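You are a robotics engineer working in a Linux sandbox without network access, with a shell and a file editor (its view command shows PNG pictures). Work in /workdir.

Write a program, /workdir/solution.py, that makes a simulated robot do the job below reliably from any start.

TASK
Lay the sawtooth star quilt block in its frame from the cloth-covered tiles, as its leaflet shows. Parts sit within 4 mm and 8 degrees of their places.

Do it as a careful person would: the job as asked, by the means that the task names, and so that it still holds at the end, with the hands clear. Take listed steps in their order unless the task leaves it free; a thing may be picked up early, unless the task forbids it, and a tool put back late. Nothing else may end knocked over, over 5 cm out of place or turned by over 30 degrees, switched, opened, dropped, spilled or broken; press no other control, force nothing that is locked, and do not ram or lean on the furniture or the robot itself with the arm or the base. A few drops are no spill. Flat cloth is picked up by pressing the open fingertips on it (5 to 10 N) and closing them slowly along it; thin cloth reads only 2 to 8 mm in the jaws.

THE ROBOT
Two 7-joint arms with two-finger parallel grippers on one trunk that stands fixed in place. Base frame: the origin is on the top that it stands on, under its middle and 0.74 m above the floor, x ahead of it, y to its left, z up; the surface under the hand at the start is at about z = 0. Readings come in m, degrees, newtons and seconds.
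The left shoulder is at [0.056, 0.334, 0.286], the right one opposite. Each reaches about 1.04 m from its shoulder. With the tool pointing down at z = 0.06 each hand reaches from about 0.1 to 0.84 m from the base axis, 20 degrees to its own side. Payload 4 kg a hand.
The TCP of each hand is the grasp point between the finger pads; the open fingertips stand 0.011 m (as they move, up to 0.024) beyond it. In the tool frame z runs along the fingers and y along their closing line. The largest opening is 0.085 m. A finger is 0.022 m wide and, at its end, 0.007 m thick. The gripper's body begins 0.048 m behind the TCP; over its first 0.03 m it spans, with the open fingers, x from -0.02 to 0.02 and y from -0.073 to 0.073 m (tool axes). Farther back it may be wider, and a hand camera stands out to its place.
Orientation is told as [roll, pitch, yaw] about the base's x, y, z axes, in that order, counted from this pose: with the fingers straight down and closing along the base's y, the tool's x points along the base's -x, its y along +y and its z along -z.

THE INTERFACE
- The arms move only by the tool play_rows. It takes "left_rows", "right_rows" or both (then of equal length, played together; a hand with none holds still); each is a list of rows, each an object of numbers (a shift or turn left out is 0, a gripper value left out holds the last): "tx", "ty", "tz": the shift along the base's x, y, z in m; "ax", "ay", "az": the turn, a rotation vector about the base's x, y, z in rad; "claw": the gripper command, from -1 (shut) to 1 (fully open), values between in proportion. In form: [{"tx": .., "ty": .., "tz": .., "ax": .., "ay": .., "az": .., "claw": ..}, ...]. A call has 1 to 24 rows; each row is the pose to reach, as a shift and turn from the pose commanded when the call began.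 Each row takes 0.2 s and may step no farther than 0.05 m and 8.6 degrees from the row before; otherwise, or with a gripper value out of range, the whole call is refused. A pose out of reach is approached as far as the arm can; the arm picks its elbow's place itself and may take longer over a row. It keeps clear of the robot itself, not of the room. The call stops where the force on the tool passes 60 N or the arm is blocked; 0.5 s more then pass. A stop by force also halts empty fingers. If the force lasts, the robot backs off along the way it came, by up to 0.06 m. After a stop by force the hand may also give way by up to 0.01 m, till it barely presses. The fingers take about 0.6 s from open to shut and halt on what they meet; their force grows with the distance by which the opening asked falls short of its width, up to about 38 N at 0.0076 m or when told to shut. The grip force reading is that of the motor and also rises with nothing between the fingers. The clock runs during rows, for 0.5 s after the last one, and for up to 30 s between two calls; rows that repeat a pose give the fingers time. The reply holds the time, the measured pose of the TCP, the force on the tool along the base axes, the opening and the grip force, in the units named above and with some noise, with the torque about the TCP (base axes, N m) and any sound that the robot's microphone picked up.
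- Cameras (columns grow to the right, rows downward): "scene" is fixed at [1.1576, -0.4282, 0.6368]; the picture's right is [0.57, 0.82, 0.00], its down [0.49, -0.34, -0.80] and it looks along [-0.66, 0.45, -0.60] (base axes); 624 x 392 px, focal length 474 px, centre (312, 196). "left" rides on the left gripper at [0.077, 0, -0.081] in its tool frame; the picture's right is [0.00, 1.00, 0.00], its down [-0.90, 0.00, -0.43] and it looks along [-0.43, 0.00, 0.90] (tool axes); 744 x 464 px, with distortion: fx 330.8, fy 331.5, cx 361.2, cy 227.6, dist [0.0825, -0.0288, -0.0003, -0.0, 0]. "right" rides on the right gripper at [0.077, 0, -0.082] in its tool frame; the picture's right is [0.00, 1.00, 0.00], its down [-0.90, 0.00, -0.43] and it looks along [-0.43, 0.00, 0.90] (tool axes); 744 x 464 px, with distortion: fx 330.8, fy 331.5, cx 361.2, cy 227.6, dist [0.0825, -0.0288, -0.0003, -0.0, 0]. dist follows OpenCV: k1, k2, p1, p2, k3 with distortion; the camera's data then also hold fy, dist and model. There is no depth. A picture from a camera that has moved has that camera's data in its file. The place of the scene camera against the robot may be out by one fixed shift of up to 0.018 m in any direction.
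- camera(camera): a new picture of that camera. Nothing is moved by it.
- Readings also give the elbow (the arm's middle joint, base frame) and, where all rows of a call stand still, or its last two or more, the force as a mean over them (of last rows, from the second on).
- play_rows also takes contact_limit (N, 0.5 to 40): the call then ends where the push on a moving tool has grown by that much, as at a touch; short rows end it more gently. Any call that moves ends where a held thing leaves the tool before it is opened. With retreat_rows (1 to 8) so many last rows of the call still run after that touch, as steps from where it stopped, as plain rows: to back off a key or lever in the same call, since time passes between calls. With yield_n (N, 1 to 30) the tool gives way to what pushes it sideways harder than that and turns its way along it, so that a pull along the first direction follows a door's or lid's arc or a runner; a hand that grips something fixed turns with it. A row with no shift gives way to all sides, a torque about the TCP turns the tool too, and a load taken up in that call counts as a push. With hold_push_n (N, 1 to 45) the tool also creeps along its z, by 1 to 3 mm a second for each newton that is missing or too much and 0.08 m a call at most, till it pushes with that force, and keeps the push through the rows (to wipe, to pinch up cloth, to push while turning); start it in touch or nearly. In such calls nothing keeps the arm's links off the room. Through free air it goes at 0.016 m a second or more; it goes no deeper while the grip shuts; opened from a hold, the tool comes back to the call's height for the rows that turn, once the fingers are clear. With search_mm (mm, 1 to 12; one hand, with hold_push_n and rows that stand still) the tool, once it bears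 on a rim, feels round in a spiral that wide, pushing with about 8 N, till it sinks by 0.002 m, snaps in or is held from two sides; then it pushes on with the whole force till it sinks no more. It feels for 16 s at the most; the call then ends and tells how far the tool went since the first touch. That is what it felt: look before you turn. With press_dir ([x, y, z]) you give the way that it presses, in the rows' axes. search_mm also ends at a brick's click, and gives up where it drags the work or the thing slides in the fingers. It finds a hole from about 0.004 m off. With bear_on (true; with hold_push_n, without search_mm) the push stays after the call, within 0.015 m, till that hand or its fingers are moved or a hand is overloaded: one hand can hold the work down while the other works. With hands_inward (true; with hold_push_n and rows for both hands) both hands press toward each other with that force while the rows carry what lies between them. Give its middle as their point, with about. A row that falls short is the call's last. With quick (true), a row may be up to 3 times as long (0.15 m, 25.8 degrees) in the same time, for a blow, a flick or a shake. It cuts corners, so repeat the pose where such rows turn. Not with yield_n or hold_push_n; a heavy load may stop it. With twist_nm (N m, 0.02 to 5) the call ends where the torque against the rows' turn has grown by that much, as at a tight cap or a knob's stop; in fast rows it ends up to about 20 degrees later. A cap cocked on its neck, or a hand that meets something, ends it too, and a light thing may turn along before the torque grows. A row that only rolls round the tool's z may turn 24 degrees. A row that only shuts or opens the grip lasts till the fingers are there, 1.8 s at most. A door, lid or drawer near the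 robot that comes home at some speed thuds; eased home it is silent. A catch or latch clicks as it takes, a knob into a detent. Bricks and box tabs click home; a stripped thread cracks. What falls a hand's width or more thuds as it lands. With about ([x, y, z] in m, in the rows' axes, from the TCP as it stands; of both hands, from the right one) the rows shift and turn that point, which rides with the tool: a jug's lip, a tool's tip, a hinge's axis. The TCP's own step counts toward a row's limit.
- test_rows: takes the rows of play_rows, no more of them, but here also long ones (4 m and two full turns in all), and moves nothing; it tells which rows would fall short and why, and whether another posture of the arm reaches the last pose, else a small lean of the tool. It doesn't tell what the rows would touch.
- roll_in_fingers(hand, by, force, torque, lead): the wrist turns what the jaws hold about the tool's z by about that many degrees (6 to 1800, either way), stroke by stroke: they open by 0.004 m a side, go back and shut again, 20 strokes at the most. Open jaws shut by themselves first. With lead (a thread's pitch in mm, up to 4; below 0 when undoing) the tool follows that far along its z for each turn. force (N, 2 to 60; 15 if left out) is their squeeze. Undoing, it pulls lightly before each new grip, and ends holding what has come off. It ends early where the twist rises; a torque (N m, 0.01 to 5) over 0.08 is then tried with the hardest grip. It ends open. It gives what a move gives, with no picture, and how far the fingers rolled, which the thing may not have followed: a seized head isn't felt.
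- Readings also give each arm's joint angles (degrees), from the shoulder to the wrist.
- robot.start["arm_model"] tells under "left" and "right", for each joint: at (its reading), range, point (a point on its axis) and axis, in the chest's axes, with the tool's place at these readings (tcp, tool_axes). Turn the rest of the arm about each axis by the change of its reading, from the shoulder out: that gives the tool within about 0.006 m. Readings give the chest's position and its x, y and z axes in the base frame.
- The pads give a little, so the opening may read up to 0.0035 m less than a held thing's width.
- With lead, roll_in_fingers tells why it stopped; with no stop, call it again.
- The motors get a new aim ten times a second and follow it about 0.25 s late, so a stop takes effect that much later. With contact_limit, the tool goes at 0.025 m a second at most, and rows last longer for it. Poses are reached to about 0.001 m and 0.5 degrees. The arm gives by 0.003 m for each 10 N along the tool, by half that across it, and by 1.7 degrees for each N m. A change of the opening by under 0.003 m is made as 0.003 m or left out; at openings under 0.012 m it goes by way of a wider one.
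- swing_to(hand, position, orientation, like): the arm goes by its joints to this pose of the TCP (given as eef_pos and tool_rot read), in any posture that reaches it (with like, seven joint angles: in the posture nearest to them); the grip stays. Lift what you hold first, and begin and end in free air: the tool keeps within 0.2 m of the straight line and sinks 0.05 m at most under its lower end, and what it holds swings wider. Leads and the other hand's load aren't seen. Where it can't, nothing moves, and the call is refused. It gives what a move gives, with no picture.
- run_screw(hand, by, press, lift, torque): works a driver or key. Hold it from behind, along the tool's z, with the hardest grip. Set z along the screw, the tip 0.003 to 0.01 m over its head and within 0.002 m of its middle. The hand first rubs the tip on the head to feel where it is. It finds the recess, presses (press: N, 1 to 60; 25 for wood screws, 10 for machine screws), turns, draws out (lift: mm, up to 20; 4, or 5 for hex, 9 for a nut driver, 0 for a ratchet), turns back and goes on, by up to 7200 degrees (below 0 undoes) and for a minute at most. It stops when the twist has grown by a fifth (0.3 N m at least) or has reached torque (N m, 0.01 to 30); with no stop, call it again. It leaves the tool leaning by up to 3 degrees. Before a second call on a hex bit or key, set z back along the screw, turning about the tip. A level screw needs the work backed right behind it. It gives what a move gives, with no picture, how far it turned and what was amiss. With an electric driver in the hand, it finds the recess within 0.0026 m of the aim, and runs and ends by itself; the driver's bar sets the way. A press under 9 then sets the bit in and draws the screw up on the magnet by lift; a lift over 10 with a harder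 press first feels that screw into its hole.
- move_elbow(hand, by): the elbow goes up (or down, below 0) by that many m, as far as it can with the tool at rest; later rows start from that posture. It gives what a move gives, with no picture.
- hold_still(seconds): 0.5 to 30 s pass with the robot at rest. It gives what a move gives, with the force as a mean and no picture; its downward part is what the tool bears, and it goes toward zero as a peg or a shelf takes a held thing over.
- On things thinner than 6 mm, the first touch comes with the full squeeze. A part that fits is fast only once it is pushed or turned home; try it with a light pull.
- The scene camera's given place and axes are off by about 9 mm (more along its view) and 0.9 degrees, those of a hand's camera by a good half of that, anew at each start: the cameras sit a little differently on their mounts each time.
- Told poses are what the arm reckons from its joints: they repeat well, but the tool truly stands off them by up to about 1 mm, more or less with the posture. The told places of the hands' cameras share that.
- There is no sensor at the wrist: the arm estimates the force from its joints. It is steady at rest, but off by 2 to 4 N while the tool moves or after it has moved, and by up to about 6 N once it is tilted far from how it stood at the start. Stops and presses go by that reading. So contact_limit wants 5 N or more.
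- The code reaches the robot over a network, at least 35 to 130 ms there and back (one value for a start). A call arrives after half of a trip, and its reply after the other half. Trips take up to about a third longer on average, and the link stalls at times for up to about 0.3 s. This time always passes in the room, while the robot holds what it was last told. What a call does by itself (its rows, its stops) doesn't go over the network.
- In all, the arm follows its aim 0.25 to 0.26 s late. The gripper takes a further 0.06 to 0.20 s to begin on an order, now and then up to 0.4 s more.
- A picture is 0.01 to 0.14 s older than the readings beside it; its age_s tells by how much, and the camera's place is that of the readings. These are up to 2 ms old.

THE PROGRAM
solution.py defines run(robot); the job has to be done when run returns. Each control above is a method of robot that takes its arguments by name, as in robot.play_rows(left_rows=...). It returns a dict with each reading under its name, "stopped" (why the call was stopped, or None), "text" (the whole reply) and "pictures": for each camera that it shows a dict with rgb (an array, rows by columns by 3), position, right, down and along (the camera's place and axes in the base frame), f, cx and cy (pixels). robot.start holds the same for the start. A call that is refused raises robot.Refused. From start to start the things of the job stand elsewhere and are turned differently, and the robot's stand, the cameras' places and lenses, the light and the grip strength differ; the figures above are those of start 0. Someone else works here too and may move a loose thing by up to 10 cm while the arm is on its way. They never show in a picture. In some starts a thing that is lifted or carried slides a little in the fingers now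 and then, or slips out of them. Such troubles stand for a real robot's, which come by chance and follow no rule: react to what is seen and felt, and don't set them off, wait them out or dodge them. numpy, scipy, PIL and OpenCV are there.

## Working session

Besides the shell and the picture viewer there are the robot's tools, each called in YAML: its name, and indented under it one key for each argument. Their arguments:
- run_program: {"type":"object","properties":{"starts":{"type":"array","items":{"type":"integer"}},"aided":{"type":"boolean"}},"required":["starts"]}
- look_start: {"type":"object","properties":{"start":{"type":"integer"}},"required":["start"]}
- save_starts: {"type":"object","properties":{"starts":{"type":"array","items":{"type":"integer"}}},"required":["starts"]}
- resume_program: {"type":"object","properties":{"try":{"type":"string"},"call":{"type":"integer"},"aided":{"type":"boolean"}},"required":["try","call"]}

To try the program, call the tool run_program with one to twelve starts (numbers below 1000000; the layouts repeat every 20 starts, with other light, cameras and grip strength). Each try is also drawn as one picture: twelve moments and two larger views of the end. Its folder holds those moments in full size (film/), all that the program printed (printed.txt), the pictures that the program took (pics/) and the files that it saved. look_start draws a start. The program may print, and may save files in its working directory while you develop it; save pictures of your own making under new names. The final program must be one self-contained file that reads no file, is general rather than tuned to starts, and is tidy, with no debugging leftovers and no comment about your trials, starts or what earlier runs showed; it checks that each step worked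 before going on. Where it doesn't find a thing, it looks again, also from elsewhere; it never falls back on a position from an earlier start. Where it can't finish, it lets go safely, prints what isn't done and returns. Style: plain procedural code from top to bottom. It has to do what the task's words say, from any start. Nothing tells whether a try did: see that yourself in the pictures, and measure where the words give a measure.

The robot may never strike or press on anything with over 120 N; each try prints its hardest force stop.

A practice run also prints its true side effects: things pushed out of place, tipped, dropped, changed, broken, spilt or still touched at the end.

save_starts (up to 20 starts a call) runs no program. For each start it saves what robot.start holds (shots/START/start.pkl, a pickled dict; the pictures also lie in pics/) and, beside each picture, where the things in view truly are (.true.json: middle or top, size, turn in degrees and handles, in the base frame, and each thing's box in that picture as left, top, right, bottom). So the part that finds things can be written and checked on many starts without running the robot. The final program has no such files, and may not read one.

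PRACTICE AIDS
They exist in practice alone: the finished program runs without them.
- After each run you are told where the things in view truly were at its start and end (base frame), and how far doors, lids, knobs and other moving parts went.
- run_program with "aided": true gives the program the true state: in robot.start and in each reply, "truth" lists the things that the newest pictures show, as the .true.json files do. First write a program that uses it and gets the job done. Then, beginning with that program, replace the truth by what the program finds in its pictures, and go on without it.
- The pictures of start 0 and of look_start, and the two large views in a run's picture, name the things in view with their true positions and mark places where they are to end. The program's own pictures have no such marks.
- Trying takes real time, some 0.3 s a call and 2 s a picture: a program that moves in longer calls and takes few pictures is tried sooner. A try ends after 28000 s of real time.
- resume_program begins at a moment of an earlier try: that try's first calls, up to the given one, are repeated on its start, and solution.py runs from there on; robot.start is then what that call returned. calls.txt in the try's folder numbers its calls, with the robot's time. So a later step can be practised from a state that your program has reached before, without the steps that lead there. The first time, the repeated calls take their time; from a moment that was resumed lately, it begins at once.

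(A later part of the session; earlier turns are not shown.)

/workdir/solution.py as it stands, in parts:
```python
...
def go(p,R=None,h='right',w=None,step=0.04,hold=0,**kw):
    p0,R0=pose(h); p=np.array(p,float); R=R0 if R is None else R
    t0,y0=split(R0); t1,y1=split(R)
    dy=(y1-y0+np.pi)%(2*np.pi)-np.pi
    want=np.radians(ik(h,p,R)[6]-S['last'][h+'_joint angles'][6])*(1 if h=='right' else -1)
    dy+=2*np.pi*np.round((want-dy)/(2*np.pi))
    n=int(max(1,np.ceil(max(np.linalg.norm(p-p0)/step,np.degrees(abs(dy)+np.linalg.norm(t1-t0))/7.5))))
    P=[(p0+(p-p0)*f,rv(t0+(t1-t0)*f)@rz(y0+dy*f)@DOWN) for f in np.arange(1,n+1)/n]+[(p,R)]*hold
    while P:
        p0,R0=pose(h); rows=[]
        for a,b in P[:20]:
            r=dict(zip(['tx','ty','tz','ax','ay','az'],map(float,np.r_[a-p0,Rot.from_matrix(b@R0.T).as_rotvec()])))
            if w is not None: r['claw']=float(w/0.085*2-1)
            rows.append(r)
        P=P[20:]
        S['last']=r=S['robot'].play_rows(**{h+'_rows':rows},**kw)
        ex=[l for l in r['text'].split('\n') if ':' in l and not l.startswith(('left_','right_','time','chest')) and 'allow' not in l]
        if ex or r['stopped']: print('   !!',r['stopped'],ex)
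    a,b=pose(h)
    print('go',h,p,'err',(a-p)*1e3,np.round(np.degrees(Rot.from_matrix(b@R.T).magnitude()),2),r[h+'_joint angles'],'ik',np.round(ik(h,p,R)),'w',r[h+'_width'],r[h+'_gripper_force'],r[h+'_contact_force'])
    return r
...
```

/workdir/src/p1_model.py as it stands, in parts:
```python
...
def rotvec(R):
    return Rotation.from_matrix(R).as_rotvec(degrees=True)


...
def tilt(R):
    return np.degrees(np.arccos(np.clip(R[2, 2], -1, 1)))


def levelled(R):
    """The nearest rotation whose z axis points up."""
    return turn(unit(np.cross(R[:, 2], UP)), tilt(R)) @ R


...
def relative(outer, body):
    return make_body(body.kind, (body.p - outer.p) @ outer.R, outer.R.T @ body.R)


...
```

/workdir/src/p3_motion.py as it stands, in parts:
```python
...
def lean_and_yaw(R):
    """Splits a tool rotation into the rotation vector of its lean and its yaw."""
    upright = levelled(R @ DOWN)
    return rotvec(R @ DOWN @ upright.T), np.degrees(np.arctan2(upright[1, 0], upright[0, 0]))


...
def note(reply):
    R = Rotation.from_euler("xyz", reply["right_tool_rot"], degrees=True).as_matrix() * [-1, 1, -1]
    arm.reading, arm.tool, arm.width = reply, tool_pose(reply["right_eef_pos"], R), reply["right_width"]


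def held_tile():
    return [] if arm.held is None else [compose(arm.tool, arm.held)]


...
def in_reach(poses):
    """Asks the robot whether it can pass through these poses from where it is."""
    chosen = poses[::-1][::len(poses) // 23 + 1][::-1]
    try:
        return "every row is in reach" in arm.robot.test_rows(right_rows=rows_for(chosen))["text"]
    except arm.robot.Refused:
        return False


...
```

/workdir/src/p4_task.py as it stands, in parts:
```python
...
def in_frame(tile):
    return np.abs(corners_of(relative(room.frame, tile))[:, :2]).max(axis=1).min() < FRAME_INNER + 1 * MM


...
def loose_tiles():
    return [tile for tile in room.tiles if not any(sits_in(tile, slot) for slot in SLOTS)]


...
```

```bash
cd /workdir && cat src/p4_task.py
```

```text
# ---------------------------------------------------------------- looking about

# Tool positions, yaws, leans and bearings from which the table is searched.
SURVEY = [(0.42, -0.05, 0, 0, 0), (0.3, -0.12, 0, 0, 0), (0.22, -0.06, 0, 15, 180), (0.21, 0.08, 30, 20, 170),
          (0.36, 0.06, -30, 0, 0), (0.58, -0.08, 0, 0, 0), (0.68, 0.04, 0, 15, 25), (0.8, -0.1, 0, 30, 15),
          (0.82, 0.05, 20, 40, 25)]
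WIDER_SURVEY = [(0.85, -0.22, 0, 35, 5), (0.62, -0.24, 0, 0, 0), (0.4, -0.26, 30, 0, 0), (0.26, -0.16, 90, 0, 0),
                (0.22, 0.12, 80, 20, 130), (0.42, 0.08, 20, 10, 70), (0.6, 0.08, 40, 15, 50), (0.78, 0.12, 30, 40, 35)]


def survey(stations):
    return [look() for x, y, *direction in stations if travel(tool_pose([x, y, 0.2], pointing(*direction)), OPEN)]


def look_at(target, distance, count):
    """Pictures of a point from so many different directions."""
    pictures, around = [], obstacles(target)
    sight = unit(np.array([-0.25, 0, 1]))
    poses = [tool_pose(target - R @ (CAMERA_PLACE + sight * distance), R)
             for R in (pointing(yaw, lean) for yaw in range(0, 360, 20) for lean in (-25, -10, 5, 20, 35, 50))]
    poses = [pose for pose in poses if joint_room(pose) > 8 and clearance(pose, OPEN, around) > 0.02]
    for _ in range(count + 4):
        fresh = [pose for pose in poses if all(unit(target - p.p) @ pose.R @ sight < 0.9 for p in pictures)]
        if len(pictures) == count or not fresh:
            break
        pose = min(fresh, key=lambda pose: effort(arm.tool, pose) + 2 * tilt(pose.R @ DOWN))
        poses = [other for other in poses if other is not pose]
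        if travel(pose, OPEN):
            pictures.append(look())
    return pictures


def effort(start, goal):
    return np.abs(joint_angles(goal) - joint_angles(start))[[0, 3, 4, 5, 6]].sum()


def find_and_calibrate():
    """Finds the frame and corrects the camera on it; returns the pictures taken."""
    for x, y in ((0.53, 0.03), (0.36, 0.03), (0.68, 0.0), (0.53, -0.12)):
        if not travel(tool_pose([x, y, 0.21], pointing(90)), OPEN):
            continue
        pictures = [look()]
        frame = find_frame(pictures[0], np.array([x, y, 0]), 0.18)
        if frame is None:
            continue
        for dx, dy, z, *direction in ((0.02, -0.03, 0.15, 135), (-0.03, 0.01, 0.14, 50), (0.03, -0.05, 0.16, 10, 25),
                                      (-0.01, 0.01, 0.14, -35), (-0.03, -0.04, 0.15, -90, 15, 135)):
            if travel(tool_pose(frame.p * [1, 1, 0] + [dx, dy, z], pointing(*direction))):
                pictures.append(look())
        if calibrate(frame, pictures):
            room.frame = frame
            return pictures
    raise Setback("the frame was not found")


def add_missing_tiles(pictures):
    for kind in ("yellow", "red", "blue", "cream"):
        missing = COUNT[kind] - sum(tile.kind == kind for tile in room.tiles)
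        for tile in find_tiles(kind, missing, pictures, bodies_besides()) if missing > 0 and pictures else []:
            tile.refused, tile.inspected, tile.restaged = [], False, 0
            room.tiles.append(tile)


def forget(tile):
    room.tiles = [other for other in room.tiles if other is not tile]


def forget_absent_tiles(picture):
    for tile in room.tiles:
        if np.linalg.norm(tile.p - picture.p) < 0.35:
            colours, in_view = agreement(tile, picture, bodies_besides(tile) + held_tile())
            if in_view > 0.7 and colours < 0.1:
                forget(tile)


def look_again(target, count=2):
    """Brings what is known of the tiles around a point up to date."""
    pictures = look_at(np.r_[target[:2], 0.015], 0.24, count)
    for picture in pictures:
        if gap(target, room.frame.p) < 0.12:
            measure_frame(picture)
        forget_absent_tiles(picture)
    add_missing_tiles(pictures)


def inspect(tile):
    """Takes a close look from several sides at a tile whose pose is in doubt."""
    pictures = look_at(placed(tile, PLATE * UP), 0.19, 3)
    forget(tile)
    known = len(room.tiles)
    add_missing_tiles(pictures)
    for found in room.tiles[known:]:
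        found.inspected, found.restaged = True, tile.restaged


def in_frame(tile):
    return np.abs(corners_of(relative(room.frame, tile))[:, :2]).max(axis=1).min() < FRAME_INNER + 1 * MM


def measure_frame(picture):
    """Corrects the frame's pose, and with it that of the tiles in it. Tells whether it was seen."""
    others = [body for body in room.tiles] + held_tile()
    frame = shifted(room.frame, 0)
    if fit(frame, [picture], others, slack_of(2, 0.3, 0.01, 1), (6, 4, 2, 2)) < 0.5:
        frame = find_frame(picture, room.frame.p, 0.12)
        if frame is None or fit(frame, [picture], held_tile(), slack_of(5, 0.3, 0.01, 3), (12, 8, 5, 3, 2)) < 0.5:
            return False
        frame.R = nearest_twin("frame", frame.R, room.frame.R)
    frame.p[2], frame.R = BOARD_TOP, levelled(frame.R)
    for tile in filter(in_frame, room.tiles):
        moved = compose(frame, relative(room.frame, tile))
        tile.p, tile.R = moved.p, moved.R
    room.frame = frame
    return True


def sits_in(tile, slot):
    if tile.kind != slot.kind:
        return False
    own = relative(room.frame, tile)
    return (np.linalg.norm(own.p - slot.p) < 3 * MM and tilt(own.R) < 4
            and angle(nearest_twin(tile.kind, own.R, slot.R).T @ slot.R) < 5.5)


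def open_slots():
    return [slot for slot in SLOTS if not any(sits_in(tile, slot) for tile in room.tiles)]


def loose_tiles():
    return [tile for tile in room.tiles if not any(sits_in(tile, slot) for slot in SLOTS)]


# ---------------------------------------------------------------- choosing a grasp

GAPE = 21 * MM          # the opening with which the fingers go round a knob or a plate
STAND_OFF = 0.05        # from a grasp back to where its picture is taken
CARRY_HEIGHT = 0.056    # of a carried tile's lowest corner


def make_grasp(tip, R, part, cost):
    """A tool pose in a tile's axes, from the place of the shut fingertips."""
    grasp = tool_pose(tip - R[:, 2] * finger_reach(2 * KNOB_RADIUS), R)
    grasp.part, grasp.cost = part, cost
    return grasp


def knob_grasps(leans):
    """Grasps of the knob, leaning about the line along which the fingers close."""
    for lean in leans:
        s, c = np.sin(np.radians(lean)), np.cos(np.radians(lean))
        for beyond, higher in [(min(abs(lean) / 7, 6), 0)] if abs(lean) <= 50 else [(2.5, 0), (5, 0), (2.5, 4), (5, 4)]:
            tip = np.array([np.sign(lean) * beyond, 0, 11.5 + 11 * abs(s) + higher]) * MM
            if abs(lean) > 50 and beyond + 6 * c < 3.5 and higher:
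                continue
            for yaw in range(0, 360, 10):
                cost = 0.6 * abs(lean) + 3 * higher + (abs(lean) > 50) * 4 * (5 - beyond)
                yield make_grasp(turn(UP, yaw) @ tip, pointing(yaw, lean), "knob", cost)


def plate_grasps(tile):
    """Grasps of the plate by its faces, beside the knob, for a tile that lies on its side."""
    cells = ground_grid([0, 0], [0.04, 0.04], 1.5 * MM, PLATE / 2).reshape(-1, 3)
    cells = cells[(cells @ PLANES[tile.kind][0][:, :3].T + PLANES[tile.kind][0][:, 3]).max(axis=1) < 0]
    for heading in range(0, 360, 10):
        z = turn(UP, heading) @ EX
        if (tile.R @ z)[2] > -0.6:
            continue
        for y in (UP, -UP):
            R = np.c_[np.cross(y, z), y, z]
            own = (cells - PLATE / 2 * UP) @ R
            first = own[:, 2].min()
            for across, deep in ((a * MM, d * MM) for a in (-20, -14, -7, 0, 7, 14, 20) for d in (7, 11, 15, 19, 23)):
                area = np.sum((np.abs(own[:, 0] - across) < 10.5 * MM) & (own[:, 2] < first + deep)) * 1.5 ** 2
                if area > 45 and np.hypot(max(abs(across) - 11 * MM, 0), min(first + deep, 0)) > KNOB_RADIUS + 1.5 * MM:
                    yield make_grasp(PLATE / 2 * UP + R @ [across, 0, first + deep], R, "plate", 4000 / area)


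def backed_off(pose, distance=STAND_OFF):
    return shifted(pose, -distance * pose.R[:, 2])


def lifted(pose, held, height=CARRY_HEIGHT):
    """The pose, raised or lowered till the held tile's lowest corner is at this height."""
    return shifted(pose, UP * (height - corners_of(compose(pose, held))[:, 2].min()))


def around_tile(tile, part):
    """The obstacles for a grasp of this part of a tile, with the rest of the tile among them."""
    around, cloud = obstacles(tile.p, tile), CLOUD[tile.kind]
    rest = cloud[:-len(KNOB_CLOUD)] if part == "knob" else KNOB_CLOUD
    around.cloud = np.r_[around.cloud, placed(tile, rest)]
    return around


def pose_cost(pose, held, around, width):
    """The cost of taking up or setting down a tile in this tool pose; infinite where it can't be done."""
    joints = joint_room(pose)
    if joints > 2:
        joints = min(joints, joint_room(backed_off(pose)), joint_room(lifted(pose, held)))
    if joints <= 2:
        return np.inf
    free = clearance(pose, width, around)
    if free < 1 * MM:
        return np.inf
    return 250 / joints + 100 * MM / min(free, 6 * MM) + 0.4 * tilt(pose.R @ DOWN)


def possible_grasps(tile, grasps):
    """Those of the grasps that fit the tile where it lies, each with its cost, the cheapest first."""
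    around = {part: around_tile(tile, part) for part in ("knob", "plate")}
    found = []
    for grasp in grasps:
        pose = compose(tile, grasp)
        if tilt(pose.R @ DOWN) > 62 or any(angle(pose.R.T @ R) < 14 for R in tile.refused):
            continue
        grasp.held = relative(grasp, make_body(tile.kind, np.zeros(3), np.eye(3)))
        grasp.cost += pose_cost(pose, grasp.held, around[grasp.part], GAPE) + 0.03 * effort(arm.tool, pose)
        grasp.cost += 2 * max(0, 15 - 100 * gap(pose.p - 0.2 * pose.R[:, 2], room.post.p) + 10)
        if grasp.cost < np.inf:
            found.append(grasp)
    return sorted(found, key=lambda grasp: grasp.cost)


def holding(target, held):
    """The tool pose that puts the held tile at the target."""
    R = target.R @ held.R.T
    return tool_pose(target.p - R @ held.p, R)


def plan_laying(tile, slots):
    """The best grasp with which the tile goes straight into one of the slots, and that slot's pose."""
    if tilt(tile.R) > 50:
        return None
    around, best, least = obstacles(room.frame.p, tile), None, np.inf
    targets = [(slot, turn(UP, a)) for slot in slots for a in range(0, 360, PERIOD[tile.kind])]
    for grasp in possible_grasps(tile, knob_grasps((0, -10, 10, -20, 20, -30, 30, 40))):
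        if grasp.cost + 25 > least:
            break
        for slot, twist in targets:
            pose = compose(room.frame, compose(make_body("tool", slot.p, slot.R @ twist), grasp))
            cost = grasp.cost + pose_cost(pose, grasp.held, around, 18 * MM) + 0.03 * effort(compose(tile, grasp), pose)
            if cost < least:
                best, least = (grasp, slot), cost
    return best


def free_spots(tile):
    """Level places on the table or the board with room around them, the handiest first."""
    spots = []
    for p in ground_grid([0.55, -0.06], [0.3, 0.18], 0.06, 0).reshape(-1, 3):
        levels = [ground_height(p + np.r_[offset, 0]) for offset in circle(0.055, 8)]
        crowded = any(gap(p, other.p) < 0.1 for other in room.tiles if other is not tile)
        if min(levels) == max(levels) and not crowded and gap(p, room.frame.p) > 0.18 and on_table(p - 0.06 * EY):
            spots.append(p + levels[0] * UP)
    return sorted(spots, key=lambda p: gap(p, [0.5, -0.18]))


def plan_setting_down(held, spots, tile=None):
    """The cost and the tool pose for setting a held tile down so that it ends as upright as may be."""
    axis = held.R[:, 2]
    best, least = None, np.inf
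    for spot in spots[:14]:
        around = obstacles(spot, tile)
        for lean in sorted({min(tilt(DOWN @ held.R), limit) for limit in (0, 45, 52, 58)}, reverse=True):
            posture = turn(unit(np.cross(DOWN @ axis, UP)), lean) @ DOWN
            slant = tilt(posture @ held.R)
            base = 100 * gap(spot, [0.5, -0.18]) + (slant if slant < 38 else 150 if lean == 0 else np.inf)
            for yaw in range(0, 360, 20) if base < least else ():
                R = turn(UP, yaw) @ posture
                pose = lifted(tool_pose(spot - R @ held.p, R), held, spot[2])
                cost = base + pose_cost(pose, held, around, GAPE) + 0.05 * effort(arm.tool, pose)
                if cost < least:
                    best, least = pose, cost
        if best is not None and least < 100 * gap(spot, [0.5, -0.18]) + 110:
            break
    return least, best


def plan_restaging(tile):
    """The best grasp with which to take the tile to a free spot and leave it more upright there."""
    leans = (0, 15, 30, 45, 55) if tilt(tile.R) < 50 else (30, 45, 60, 75, 90)
    grasps = list(knob_grasps(sorted({sign * lean for lean in leans for sign in (-1, 1)})))
    grasps = possible_grasps(tile, grasps + (list(plate_grasps(tile)) if tilt(tile.R) > 50 else []))
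    spots, best, least, tried = free_spots(tile), None, np.inf, set()
    for grasp in grasps:
        style = (grasp.part, *np.round(grasp.held.R[:, 2] * 10), round(corners_of(grasp.held)[:, 2].max() / 0.01))
        if grasp.cost + 40 > least or len(tried) == 12:
            break
        if style not in tried:
            tried.add(style)
            cost = grasp.cost + plan_setting_down(grasp.held, spots, tile)[0]
            if cost < least:
                best, least = grasp, cost
    return best


# ---------------------------------------------------------------- taking up and setting down

def pick(tile, grasp):
    """Looks at the tile from close by and takes it up. Returns False where the plan has to be made anew."""
    planned = compose(tile, grasp)
    if not travel(backed_off(planned), GAPE, then=planned):
        tile.refused.append(planned.R)
        return False
    picture = look()
    if in_frame(tile):
        measure_frame(picture)
    others = bodies_besides(tile)
    fit(tile, [picture], others, slack_of(2, 1.5, 4, 5), (7, 5))
    rate(tile, [picture], others, slack_of(1.5, 1, 3, 4))
    if tile.quality < 0.5:
        forget(tile)
        look_again(tile.p)
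        return False
    forget_absent_tiles(picture)
    goal = compose(tile, grasp)
    if gap(goal.p, planned.p) > 6 * MM or clearance(goal, GAPE, around_tile(tile, grasp.part)) < 0:
        tile.refused.append(planned.R)
        return False

    settle(backed_off(goal, 0.022), 0.8 * MM)
    if move(goal, touch=8) and np.linalg.norm(arm.tool.p - goal.p) > 2.5 * MM:
        tile.refused.append(goal.R)
        tile.inspected, tile.quality = False, 0
        raise Setback("the fingers met something on the way to the tile")
    set_fingers(0)
    thickness = 2 * KNOB_RADIUS if grasp.part == "knob" else PLATE
    if abs(arm.width - thickness) > 2.5 * MM:
        tile.refused.append(goal.R)
        tile.inspected, tile.quality = False, 0
        raise Setback("the fingers did not shut on the tile as they should")
    arm.held = relative(arm.tool, tile)
    forget(tile)
    move(shifted(arm.tool, 0.012 * UP))
    move(lifted(arm.tool, arm.held))
    return True


def measure_held_tile(picture):
    """Corrects the held tile's pose in the hand. Tells whether it was seen clearly."""
    best, most = None, 0
    for slide, pitch, yaw in [(0, 0, 0)] + [(s * MM, p, y) for s in (0, 4, 8) for p in (0, -15, 15) for y in (0, -12, 12)]:
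        guess = make_body(arm.held.kind, arm.held.p + slide * UP, arm.held.R @ turn(UP, yaw))
        pivot = placed(guess, 19 * MM * UP)
        guess = make_body(guess.kind, pivot + turn(EY, pitch) @ (guess.p - pivot), turn(EY, pitch) @ guess.R)
        tile = compose(picture.tool, guess)
        fit(tile, [picture], [], slack_of(2, 1.5, 3, 4), (8, 5))
        share = fit(tile, [picture], [], slack_of(1, 0.7, 1.5, 3), (3, 2))
        if share > most + 0.03:
            best, most = tile, share
        if most > 0.75:
            break
    if most > 0.5:
        arm.held = relative(picture.tool, best)
    return most > 0.5


def let_go(width):
    """Opens the fingers, backs away, and returns the tile where it was left."""
    tile, arm.held = held_tile()[0], None
    set_fingers(width)
    move(backed_off(arm.tool, 0.02))
    move(backed_off(arm.tool, STAND_OFF - 0.02))
    return tile


def confirm(tile, picture):
    """Notes where a tile lies that has just been left."""
    others = bodies_besides()
    fit(tile, [picture], others, slack_of(1.5, 1, 3, 4), (5, 3))
    rate(tile, [picture], others, slack_of(1, 1, 2, 3))
    tile.refused, tile.inspected, tile.restaged = [], False, 0
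    if tile.quality > 0.55:
        room.tiles.append(tile)
    else:
        look_again(tile.p)


def set_down():
    """Sets the held tile down on a free spot."""
    spots = free_spots(None)
    for _ in range(6):
        pose = plan_setting_down(arm.held, spots)[1]
        if pose is None:
            break
        spot = min(spots, key=lambda p: gap(p, compose(pose, arm.held).p))
        spots = [p for p in spots if p is not spot]
        if not travel(lifted(pose, arm.held), then=pose):
            continue
        picture = look()
        measure_held_tile(picture)
        ground = spot + np.c_[np.r_[circle(0.02), circle(0.04)], np.zeros(32)]
        seen = labels_at(labels_without(picture, held_tile()), project(picture, ground))
        if np.sum(np.isin(seen, [RED, BLUE, YELLOW, WOOD, BROWN])) > 2:
            continue
        move(lifted(pose, arm.held, spot[2] + 0.012))
        move(lifted(pose, arm.held, spot[2] - 1 * MM), touch=6)
        confirm(let_go(GAPE + 4 * MM), look())
        return
    raise Setback("there is no free spot to set the tile down")


def roomiest_shift(slot):
    """The small shift, in the frame's axes, at which a tile has most room to go down into its slot."""
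    def outline(body):
        return placed(body, SOLIDS[body.kind][0][:len(OUTLINE[body.kind])])[:, :2]

    shifts = ground_grid([0, 0], [3 * MM, 3 * MM], 0.2 * MM, 0).reshape(-1, 3)
    own = outline(slot) + shifts[:, None, :2]
    free = FRAME_INNER - np.abs(own).max(axis=(1, 2))
    for tile in filter(in_frame, room.tiles):
        other = outline(relative(room.frame, tile))
        sides = np.r_[own[0] - np.roll(own[0], 1, axis=0), other - np.roll(other, 1, axis=0)]
        axes = unit(sides[:, ::-1] * [1, -1]).T
        apart = np.maximum((own @ axes).min(axis=1) - (other @ axes).max(axis=0),
                           (other @ axes).min(axis=0) - (own @ axes).max(axis=1))
        free = np.minimum(free, apart.max(axis=1))
    return shifts[np.argmax(np.minimum(free, 2.2 * MM) - 0.1 * np.linalg.norm(shifts, axis=1))]


def slot_pose(target, height, like):
    """The tool pose that holds the tile this high over a pose in the frame, turned most like the given one."""
    goal = compose(room.frame, shifted(target, height * UP))
    goal.R = nearest_twin(goal.kind, goal.R, like.R @ arm.held.R)
    return holding(goal, arm.held)


def lay(slot):
    """Lays the held tile in its slot."""
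    around = obstacles(room.frame.p)
    poses = [holding(compose(room.frame, make_body(slot.kind, slot.p, slot.R @ turn(UP, a))), arm.held)
             for a in range(0, 360, PERIOD[slot.kind])]
    pose = min(poses, key=lambda pose: pose_cost(pose, arm.held, around, 18 * MM) + 0.03 * effort(arm.tool, pose))
    for _ in range(4):
        if not travel(lifted(pose, arm.held), then=pose):
            break
        picture = look()
        if not (measure_held_tile(picture) and measure_frame(picture)):
            break
        before, pose = pose, slot_pose(slot, 0, pose)
        if clearance(pose, 18 * MM, obstacles(room.frame.p)) < 0:
            break
        if gap(pose.p, before.p) > 0.015:
            continue
        entry = shifted(slot, roomiest_shift(slot))
        settle(slot_pose(entry, PLATE + 4 * MM, pose))
        if move(slot_pose(entry, 2.5 * MM, pose), touch=7):
            move(lifted(arm.tool, arm.held))
            continue
        settle(slot_pose(entry if slot.kind == "yellow" else slot.snug, 2 * MM, pose))
        move(shifted(arm.tool, UP * (slot_pose(slot, -1 * MM, pose).p[2] - arm.tool.p[2])), touch=6)
        tile = let_go(18 * MM)
        picture = look()
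        measure_frame(picture)
        tile.p[2] = BOARD_TOP + FRAME_FLOOR
        confirm(tile, picture)
        return
    set_down()
    look_again(room.frame.p)


# ---------------------------------------------------------------- the job

def work_on(slots):
    """Takes one step toward filling these slots: lays a tile, makes one easier to take, or looks for one."""
    kind = slots[0].kind
    strays = [tile for tile in loose_tiles() if in_frame(tile)]
    tiles = strays or [tile for tile in loose_tiles() if tile.kind == kind]
    if not tiles:
        search(kind)
        return
    for tile in sorted(tiles, key=lambda tile: (tile.kind == kind, len(tile.refused) // 6, gap(tile.p, arm.tool.p))):
        if not tile.inspected and (tile.quality < 0.7 or tilt(tile.R) > 40):
            inspect(tile)
            return
        plan = plan_laying(tile, slots) if tile.kind == kind and len(strays) < 2 else None
        grasp, slot = plan or (plan_restaging(tile), None)
        if grasp is not None:
            if pick(tile, grasp):
                set_down() if slot is None else lay(slot)
            return
    for tile in tiles:
        tile.refused, tile.inspected, tile.quality = [], False, 0
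    raise Setback(f"no {kind} tile can be taken")


def search(kind):
    """Looks over the whole table until a loose tile of this kind turns up."""
    for stations in (SURVEY, WIDER_SURVEY):
        pictures = survey(stations)
        for picture in pictures:
            forget_absent_tiles(picture)
        add_missing_tiles(pictures)
        if any(tile.kind == kind for tile in loose_tiles()):
            return
    raise Setback(f"a {kind} tile is nowhere to be seen")


def check_block():
    """Measures the frame and all tiles in it once more. Tells whether the block is complete."""
    pictures = look_at(room.frame.p, 0.21, 2)
    if not pictures or not measure_frame(pictures[0]):
        return False
    for tile in room.tiles:
        others = bodies_besides(tile)
        rate(tile, views_of(tile, pictures, others) or pictures, others, slack_of(1, 1, 2, 3))
        if tile.quality < 0.45:
            forget(tile)
    add_missing_tiles(pictures)
    return not open_slots()


def recover():
    """Frees the hand after a setback and looks at the place where it happened."""
    place = arm.tool.p + 0.025 * arm.tool.R[:, 2]
    if arm.held is not None and arm.width > 4 * MM:
        move(shifted(arm.tool, UP * max(lifted(arm.tool, arm.held).p[2] - arm.tool.p[2], 0)))
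        set_down()
        return
    arm.held = None
    if arm.width < GAPE - 3 * MM:
        set_fingers(GAPE)
    if place[2] < CARRY_HEIGHT:
        move(backed_off(arm.tool))
    look_again(place)


def withdraw():
    """Lets go of what the hand may still hold, on the table, and takes the hand clear."""
    if arm.held is not None:
        move(lifted(arm.tool, arm.held, -1 * MM), touch=6)
        let_go(GAPE)
    if not travel(tool_pose([0.42, -0.2, 0.22], pointing(20)), OPEN):
        move(backed_off(arm.tool, 0.08))


def run(robot):
    arm.robot, arm.held = robot, None
    note(robot.start)
    park_left_arm()
    pictures = find_and_calibrate() + survey(SURVEY)
    room.table = find_table(pictures)
    room.board = find_board(pictures, room.frame)
    room.leaflet = find_leaflet(pictures, room.board)
    add_missing_tiles(pictures)

    done, setbacks, troubled = False, 0, False
    for _ in range(120):
        try:
            slots = open_slots()
            if troubled:
                recover()
            elif slots:
                work_on([slot for slot in slots if slot.kind == slots[0].kind])
            else:
                done = check_block()
            troubled = False
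        except Setback as setback:
            print("Setback:", setback)
            setbacks, troubled = setbacks + 1, True
        if done or setbacks > 14:
            break
    withdraw()
    if not done:
        print("Not done. Tiles not in place:", ", ".join(slot.kind for slot in open_slots()))
```

```bash
cd /workdir && cat > tail.py <<'EOF'


# ================================================================ development logging
import pickle, time, traceback
_log = None
_t0 = time.time()


def L(*a):
    t = arm.reading["time"] if arm.reading else 0
    print(f"[{t:7.1f} n{_rec.n if _rec else 0:4d} pic{_rec.pics if _rec else 0:3d}]", *a, file=_log, flush=True)


def B(b):
    if b is None:
        return "None"
    s = f"{b.kind}({b.p[0]*1000:.1f},{b.p[1]*1000:.1f},{b.p[2]*1000:.1f}"
    if b.kind == "tool":
        lean, yaw = lean_and_yaw(b.R)
        return s + f" yaw{yaw:.0f} lean{np.linalg.norm(lean):.0f})"
    Rl = levelled(b.R) if tilt(b.R) < 170 else b.R
    return s + f" yaw{np.degrees(np.arctan2(Rl[1,0], Rl[0,0])):.1f} tilt{tilt(b.R):.1f}" + (f" q{b.quality:.2f}" if hasattr(b, "quality") else "") + ")"


def S(v):
    if isinstance(v, SimpleNamespace) and hasattr(v, "kind"):
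        return B(v)
    if isinstance(v, SimpleNamespace):
        return "<ns>"
    if isinstance(v, (list, tuple)):
        return "[" + ",".join(S(x) for x in v[:4]) + ("..%d" % len(v) if len(v) > 4 else "") + "]"
    if isinstance(v, np.ndarray):
        return str(np.round(v, 4).tolist())
    if isinstance(v, float):
        return f"{v:.4g}"
    return str(v)


class _Rec:
    def __init__(self, robot):
        self.robot, self.start, self.Refused, self.n, self.pics = robot, robot.start, robot.Refused, 0, 0
        self.file = None if getattr(robot, "replay", False) else open("replies.pkl", "wb")
        self.dump("start", {}, robot.start)

    def dump(self, name, kw, reply):
        if self.file is None:
            return
        r = reply
        if isinstance(reply, dict):
            r = dict(reply)
            if name in ("camera", "start"):
                r["pictures"] = {k: dict(v, rgb=cv2.imencode(".png", v["rgb"])[1].tobytes()) for k, v in reply["pictures"].items()}
            else:
                r["pictures"] = {}
        pickle.dump((name, kw, r), self.file)
        self.file.flush()

    def __getattr__(self, name):
        def call(**kw):
            self.n += 1
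            self.pics += name == "camera"
            try:
                reply = getattr(self.robot, name)(**kw)
            except self.Refused as e:
                self.dump(name, kw, str(e))
                L("   REFUSED", name, str(e)[:300])
                raise
            self.dump(name, kw, reply)
            if name == "test_rows" and "every row is in reach" not in reply["text"]:
                L("   test_rows:", reply["text"][:400].replace("\n", " "))
            if name == "play_rows":
                f = reply["right_contact_force"]
                if reply["stopped"] or np.linalg.norm(f) > 8:
                    L("   stop:", reply["stopped"], "F", f, "at", reply["right_eef_pos"])
                if "sound" in reply["text"].lower() or "thud" in reply["text"].lower() or "hear" in reply["text"].lower():
                    L("   TEXT:", reply["text"][:300].replace("\n", " "))
            return reply
        return call


_rec, _depth = None, [0]


def _wrap(name, after=None):
    inner = globals()[name]

    def outer(*a, **k):
        pad = "  " * _depth[0]
        L(pad + ">", name, *[S(x) for x in a])
        _depth[0] += 1
        t = time.process_time()
        try:
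            r = inner(*a, **k)
        except Setback as e:
            L(pad + "!", name, "Setback:", e)
            raise
        finally:
            _depth[0] -= 1
        L(pad + "<", name, S(r), after(*a) if after else "", f"cpu{time.process_time() - t:.1f}")
        return r
    globals()[name] = outer


def _held(*a):
    h = arm.held
    return "" if h is None else f"held p{np.round(h.p * 1000, 1).tolist()} r{np.round(rotvec(h.R), 1).tolist()} world {B(held_tile()[0])} w{arm.width * 1000:.1f}"


def _own(tile, *a):
    return B(tile) + (" inframe " + B(relative(room.frame, tile)) if in_frame(tile) else "")


for _name, _after in dict(
        find_and_calibrate=lambda: f"{B(room.frame)} cam {S(camera.shift)} {S(rotvec(camera.twist))}",
        add_missing_tiles=lambda *a: f"{len(room.tiles)} tiles: " + " ".join(B(t) for t in loose_tiles()),
        look_again=None, inspect=None, measure_frame=lambda *a: B(room.frame), plan_laying=None, plan_restaging=None,
        pick=lambda t, g: B(t) + " " + _held(), measure_held_tile=_held, let_go=None, confirm=_own, set_down=None, roomiest_shift=None,
        lay=None, work_on=None, search=None, check_block=None, recover=None, withdraw=None, forget=None,
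        travel=lambda *a: B(arm.tool), settle=lambda *a: B(arm.tool)).items():
    if _name in globals():
        _wrap(_name, _after)
_run = run


def run(robot):
    global _log, _rec
    _log = open(getattr(robot, "logname", "log.txt") if getattr(robot, "replay", False) else "log.txt", "w")
    _rec = _Rec(robot)
    try:
        _run(_rec)
    except BaseException:
        L(traceback.format_exc())
        raise
    finally:
        if room.frame is not None:
            L("END", B(room.frame), "board", B(room.board), "leaflet", B(room.leaflet))
            for t in room.tiles:
                L("   ", _own(t))
        L("real seconds", time.time() - _t0)
EOF
cat > build.sh <<'EOF'
#!/bin/bash
# build.sh [final]
cd /workdir
if [ "$1" = final ]; then cat src/p*.py > solution.py; else cat src/p*.py tail.py > solution.py; fi
python -c "import ast;ast.parse(open('solution.py').read())" && wc -l solution.py
EOF
chmod +x build.sh && ./build.sh; cat truths.txt | head -24; ls runs
```

```text
1648 solution.py
start 0 16
    block frame [0.54, 0.035] 0.0  [0.008, 0.023] [0.185, 0.185, 0.015]
    large square [0.715, 0.09] 6.0  [0.008, 0.034] 
    large triangle [0.715, -0.012] -6.0  [0.008, 0.034] 
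    large triangle [0.85, 0.126] -3.0  [0.008, 0.034] 
    large triangle [0.861, -0.043] -126.0  [0.008, 0.034] 
    large triangle [0.882, 0.059] 161.0  [0.008, 0.034] 
    small square [0.179, 0.187] -22.0 14 [0.0, 0.037] 
    small square [0.265, 0.119] 36.0  [0.008, 0.034] 
    small square [0.326, 0.131] -11.0  [0.008, 0.034] 
    small square [0.409, 0.136] 148.0  [0.008, 0.034] 
    small triangle [0.081, 0.178] 177.0 106 [-0.005, 0.038] 
    small triangle [0.226, -0.135] 27.0  [0.0, 0.026] 
    small triangle [0.261, 0.042] 7.0  [0.008, 0.034] 
    small triangle [0.329, 0.042] 14.0  [0.008, 0.034] 
    small triangle [0.379, -0.112] 146.0 17 [-0.001, 0.04] 
    small triangle [0.472, -0.093] -12.0  [0.008, 0.034] 
start 1 16
    block frame [0.54, 0.035] 0.0  [0.008, 0.023] [0.185, 0.185, 0.015]
    large square [0.741, 0.081] 8.0  [0.008, 0.034] 
    large triangle [0.715, -0.012] -6.0  [0.008, 0.034] 
    large triangle [0.819, 0.189] -88.0 10 [-0.001, 0.038] 
    large triangle [0.87, 0.049] 130.0  [0.008, 0.034] 
    large triangle [0.912, -0.089] -98.0  [0.008, 0.034] 
002_start0
003_start0
004_start0
005_start0
005_start11
005_start12
005_start18
005_start2
005_start4
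```

run_program:
  starts: [1,3]

```text
start 1: the program crashed; ended at 0 s after 0 calls; force stops 0; side effects: none; picture: runs/006_start1/film.png
truly, at the start (base frame, m): block frame middle [0.54, 0.035, 0.016], turned 0.0 degrees; large square tile middle [0.741, 0.081, 0.021], turned 8.0 degrees; small square tile middle [0.147, 0.093, 0.021], turned -95.0 degrees; large triangle tile middle [0.715, -0.012, 0.021], turned -6.0 degrees; small triangle tile middle [0.247, 0.051, 0.021], turned 24.0 degrees; small triangle tile middle [0.211, -0.128, 0.017], turned -27.0 degrees; small square tile middle [0.254, 0.11, 0.021], turned -3.0 degrees; large triangle tile middle [0.912, -0.089, 0.021], turned -98.0 degrees; small triangle tile middle [0.095, 0.157, 0.017], turned 89.0 degrees; small triangle tile middle [0.242, -0.044, 0.021], turned -30.0 degrees; small square tile middle [0.388, 0.149, 0.021], turned 130.0 degrees; large triangle tile middle [0.819, 0.189, 0.019], turned -88.0 degrees; small triangle tile middle [0.329, 0.042, 0.021], turned 14.0 degrees; small triangle tile middle [0.383, -0.216, 0.013], turned 161.0 degrees; small square tile middle [0.582, 0.165, 0.021], turned 158.0 degrees; large triangle tile middle [0.87, 0.049, 0.021], turned 130.0 degrees
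truly, at the end (base frame, m): block frame middle [0.54, 0.035, 0.016], turned 0.0 degrees; large square tile middle [0.741, 0.081, 0.021], turned 8.0 degrees; small square tile middle [0.147, 0.093, 0.021], turned -95.0 degrees; large triangle tile middle [0.715, -0.012, 0.021], turned -6.0 degrees; small triangle tile middle [0.247, 0.051, 0.021], turned 24.0 degrees; small triangle tile middle [0.211, -0.128, 0.017], turned -27.0 degrees; small square tile middle [0.254, 0.11, 0.021], turned -3.0 degrees; large triangle tile middle [0.912, -0.089, 0.021], turned -98.0 degrees; small triangle tile middle [0.095, 0.157, 0.017], turned 89.0 degrees; small triangle tile middle [0.242, -0.044, 0.021], turned -30.0 degrees; small square tile middle [0.388, 0.149, 0.021], turned 130.0 degrees; large triangle tile middle [0.819, 0.189, 0.019], turned -88.0 degrees; small triangle tile middle [0.329, 0.042, 0.021], turned 14.0 degrees; small triangle tile middle [0.383, -0.216, 0.013], turned 161.0 degrees; small square tile middle [0.582, 0.165, 0.021], turned 158.0 degrees; large triangle tile middle [0.87, 0.049, 0.021], turned 130.0 degrees
Traceback (most recent call last):
  File "solution.py", line 1636, in run
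    _log = open(getattr(robot, "logname", "log.txt") if getattr(robot, "replay", False) else "log.txt", "w")
TypeError: expected str, bytes or os.PathLike object, not function

start 3: the program crashed; ended at 0 s after 0 calls; force stops 0; side effects: none; picture: runs/006_start3/film.png
truly, at the start (base frame, m): block frame middle [0.54, 0.035, 0.016], turned 0.0 degrees; large square tile middle [0.745, 0.09, 0.021], turned -114.0 degrees; small square tile middle [0.264, 0.096, 0.021], turned 179.0 degrees; large triangle tile middle [0.715, -0.012, 0.021], turned -6.0 degrees; small triangle tile middle [0.242, 0.032, 0.021], turned 44.0 degrees; small triangle tile middle [0.209, -0.119, 0.018], turned -2.0 degrees; small square tile middle [0.206, 0.186, 0.019], turned -128.0 degrees; large triangle tile middle [0.901, -0.109, 0.02], turned 49.0 degrees; small triangle tile middle [0.126, 0.097, 0.021], turned -105.0 degrees; small triangle tile middle [0.112, -0.08, 0.021], turned -137.0 degrees; small square tile middle [0.323, 0.11, 0.021], turned 6.0 degrees; large triangle tile middle [0.919, -0.007, 0.021], turned 62.0 degrees; small triangle tile middle [0.338, 0.163, 0.021], turned 95.0 degrees; small triangle tile middle [0.293, -0.112, 0.019], turned 77.0 degrees; small square tile middle [0.403, 0.119, 0.021], turned -130.0 degrees; large triangle tile middle [0.867, 0.146, 0.021], turned -158.0 degrees
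truly, at the end (base frame, m): block frame middle [0.54, 0.035, 0.016], turned 0.0 degrees; large square tile middle [0.745, 0.09, 0.021], turned -114.0 degrees; small square tile middle [0.264, 0.096, 0.021], turned 179.0 degrees; large triangle tile middle [0.715, -0.012, 0.021], turned -6.0 degrees; small triangle tile middle [0.242, 0.032, 0.021], turned 44.0 degrees; small triangle tile middle [0.209, -0.119, 0.018], turned -2.0 degrees; small square tile middle [0.206, 0.186, 0.019], turned -128.0 degrees; large triangle tile middle [0.901, -0.109, 0.02], turned 49.0 degrees; small triangle tile middle [0.126, 0.097, 0.021], turned -105.0 degrees; small triangle tile middle [0.112, -0.08, 0.021], turned -137.0 degrees; small square tile middle [0.323, 0.11, 0.021], turned 6.0 degrees; large triangle tile middle [0.919, -0.007, 0.021], turned 62.0 degrees; small triangle tile middle [0.338, 0.163, 0.021], turned 95.0 degrees; small triangle tile middle [0.293, -0.112, 0.019], turned 77.0 degrees; small square tile middle [0.403, 0.119, 0.021], turned -130.0 degrees; large triangle tile middle [0.867, 0.146, 0.021], turned -158.0 degrees
Traceback (most recent call last):
  File "solution.py", line 1636, in run
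    _log = open(getattr(robot, "logname", "log.txt") if getattr(robot, "replay", False) else "log.txt", "w")
TypeError: expected str, bytes or os.PathLike object, not function
```

```bash
cd /workdir && sed -i 's/getattr(robot, "replay", False) else/getattr(robot, "replay", False) is True else/g' tail.py && grep -n "replay" tail.py && ./build.sh
```

```text
42:        self.file = None if getattr(robot, "replay", False) is True else open("replies.pkl", "wb")
127:    _log = open(getattr(robot, "logname", "log.txt") if getattr(robot, "replay", False) is True else "log.txt", "w")
1648 solution.py
```

run_program:
  starts: [1,3]

```text
start 1: the program ran to its end; ended at 442 s after 391 calls; force stops 0; side effects: none; picture: runs/007_start1/film.png
truly, at the start (base frame, m): block frame middle [0.54, 0.035, 0.016], turned 0.0 degrees; large square tile middle [0.741, 0.081, 0.021], turned 8.0 degrees; small square tile middle [0.147, 0.093, 0.021], turned -95.0 degrees; large triangle tile middle [0.715, -0.012, 0.021], turned -6.0 degrees; small triangle tile middle [0.247, 0.051, 0.021], turned 24.0 degrees; small triangle tile middle [0.211, -0.128, 0.017], turned -27.0 degrees; small square tile middle [0.254, 0.11, 0.021], turned -3.0 degrees; large triangle tile middle [0.912, -0.089, 0.021], turned -98.0 degrees; small triangle tile middle [0.095, 0.157, 0.017], turned 89.0 degrees; small triangle tile middle [0.242, -0.044, 0.021], turned -30.0 degrees; small square tile middle [0.388, 0.149, 0.021], turned 130.0 degrees; large triangle tile middle [0.819, 0.189, 0.019], turned -88.0 degrees; small triangle tile middle [0.329, 0.042, 0.021], turned 14.0 degrees; small triangle tile middle [0.383, -0.216, 0.013], turned 161.0 degrees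; small square tile middle [0.582, 0.165, 0.021], turned 158.0 degrees; large triangle tile middle [0.87, 0.049, 0.021], turned 130.0 degrees
truly, at the end (base frame, m): block frame middle [0.54, 0.034, 0.016], turned 0.0 degrees; large square tile middle [0.741, 0.081, 0.021], turned 8.0 degrees; small square tile middle [0.598, -0.023, 0.028], turned 0.0 degrees; large triangle tile middle [0.543, 0.002, 0.028], turned -2.0 degrees; small triangle tile middle [0.247, 0.051, 0.021], turned 24.0 degrees; small triangle tile middle [0.211, -0.128, 0.017], turned -27.0 degrees; small square tile middle [0.483, -0.022, 0.028], turned -3.0 degrees; large triangle tile middle [0.541, -0.025, 0.037], turned 2.0 degrees; small triangle tile middle [0.095, 0.157, 0.017], turned 89.0 degrees; small triangle tile middle [0.243, -0.044, 0.021], turned -30.0 degrees; small square tile middle [0.483, 0.091, 0.028], turned 90.0 degrees; large triangle tile middle [0.819, 0.189, 0.019], turned -87.0 degrees; small triangle tile middle [0.329, 0.042, 0.021], turned 14.0 degrees; small triangle tile middle [0.383, -0.216, 0.013], turned 161.0 degrees; small square tile middle [0.597, 0.092, 0.028], turned 179.0 degrees; large triangle tile middle [0.87, 0.049, 0.021], turned 130.0 degrees
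Setback: the arm fell short
Setback: the arm fell short
Setback: the arm fell short
Setback: the arm fell short
Setback: the arm fell short
Setback: the arm fell short
Setback: the arm fell short
Setback: the arm fell short
Setback: the arm fell short
Setback: the arm fell short
Setback: the arm fell short
Setback: the arm fell short
Setback: the arm fell short
Setback: the arm fell short
Setback: the arm fell short
Not done. Tiles not in place: cream, cream, cream, cream, red, red, red, red, red, red, red, red, yellow

start 3: the program ran to its end; ended at 756 s after 769 calls; force stops 0; side effects: none; picture: runs/007_start3/film.png
truly, at the start (base frame, m): block frame middle [0.54, 0.035, 0.016], turned 0.0 degrees; large square tile middle [0.745, 0.09, 0.021], turned -114.0 degrees; small square tile middle [0.264, 0.096, 0.021], turned 179.0 degrees; large triangle tile middle [0.715, -0.012, 0.021], turned -6.0 degrees; small triangle tile middle [0.242, 0.032, 0.021], turned 44.0 degrees; small triangle tile middle [0.209, -0.119, 0.018], turned -2.0 degrees; small square tile middle [0.206, 0.186, 0.019], turned -128.0 degrees; large triangle tile middle [0.901, -0.109, 0.02], turned 49.0 degrees; small triangle tile middle [0.126, 0.097, 0.021], turned -105.0 degrees; small triangle tile middle [0.112, -0.08, 0.021], turned -137.0 degrees; small square tile middle [0.323, 0.11, 0.021], turned 6.0 degrees; large triangle tile middle [0.919, -0.007, 0.021], turned 62.0 degrees; small triangle tile middle [0.338, 0.163, 0.021], turned 95.0 degrees; small triangle tile middle [0.293, -0.112, 0.019], turned 77.0 degrees; small square tile middle [0.403, 0.119, 0.021], turned -130.0 degrees; large triangle tile middle [0.867, 0.146, 0.021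], turned -158.0 degrees
truly, at the end (base frame, m): block frame middle [0.54, 0.034, 0.016], turned 0.0 degrees; large square tile middle [0.745, 0.09, 0.021], turned -114.0 degrees; small square tile middle [0.482, -0.023, 0.028], turned 180.0 degrees; large triangle tile middle [0.54, -0.023, 0.028], turned 0.0 degrees; small triangle tile middle [0.561, 0.093, 0.028], turned 90.0 degrees; small triangle tile middle [0.56, -0.023, 0.028], turned 179.0 degrees; small square tile middle [0.598, 0.092, 0.028], turned 180.0 degrees; large triangle tile middle [0.54, 0.091, 0.028], turned -180.0 degrees; small triangle tile middle [0.482, 0.055, 0.028], turned 180.0 degrees; small triangle tile middle [0.598, 0.055, 0.028], turned -91.0 degrees; small square tile middle [0.598, -0.024, 0.028], turned 0.0 degrees; large triangle tile middle [0.597, 0.035, 0.028], turned 89.0 degrees; small triangle tile middle [0.482, 0.016, 0.028], turned 90.0 degrees; small triangle tile middle [0.598, 0.014, 0.028], turned -2.0 degrees; small square tile middle [0.482, 0.092, 0.028], turned 180.0 degrees; large triangle tile middle [0.482, 0.035, 0.028], turned -90.0 degrees
Setback: the arm fell short
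Setback: the arm fell short
Setback: the arm fell short
Setback: the arm fell short
Setback: the arm fell short
Setback: the arm fell short
Setback: the arm fell short
Setback: the arm fell short
Setback: the arm fell short
Setback: the arm fell short
Setback: the arm fell short
Setback: a red tile is nowhere to be seen
Setback: a red tile is nowhere to be seen
Setback: a red tile is nowhere to be seen
Setback: a red tile is nowhere to be seen
Not done. Tiles not in place: red, red, yellow
```

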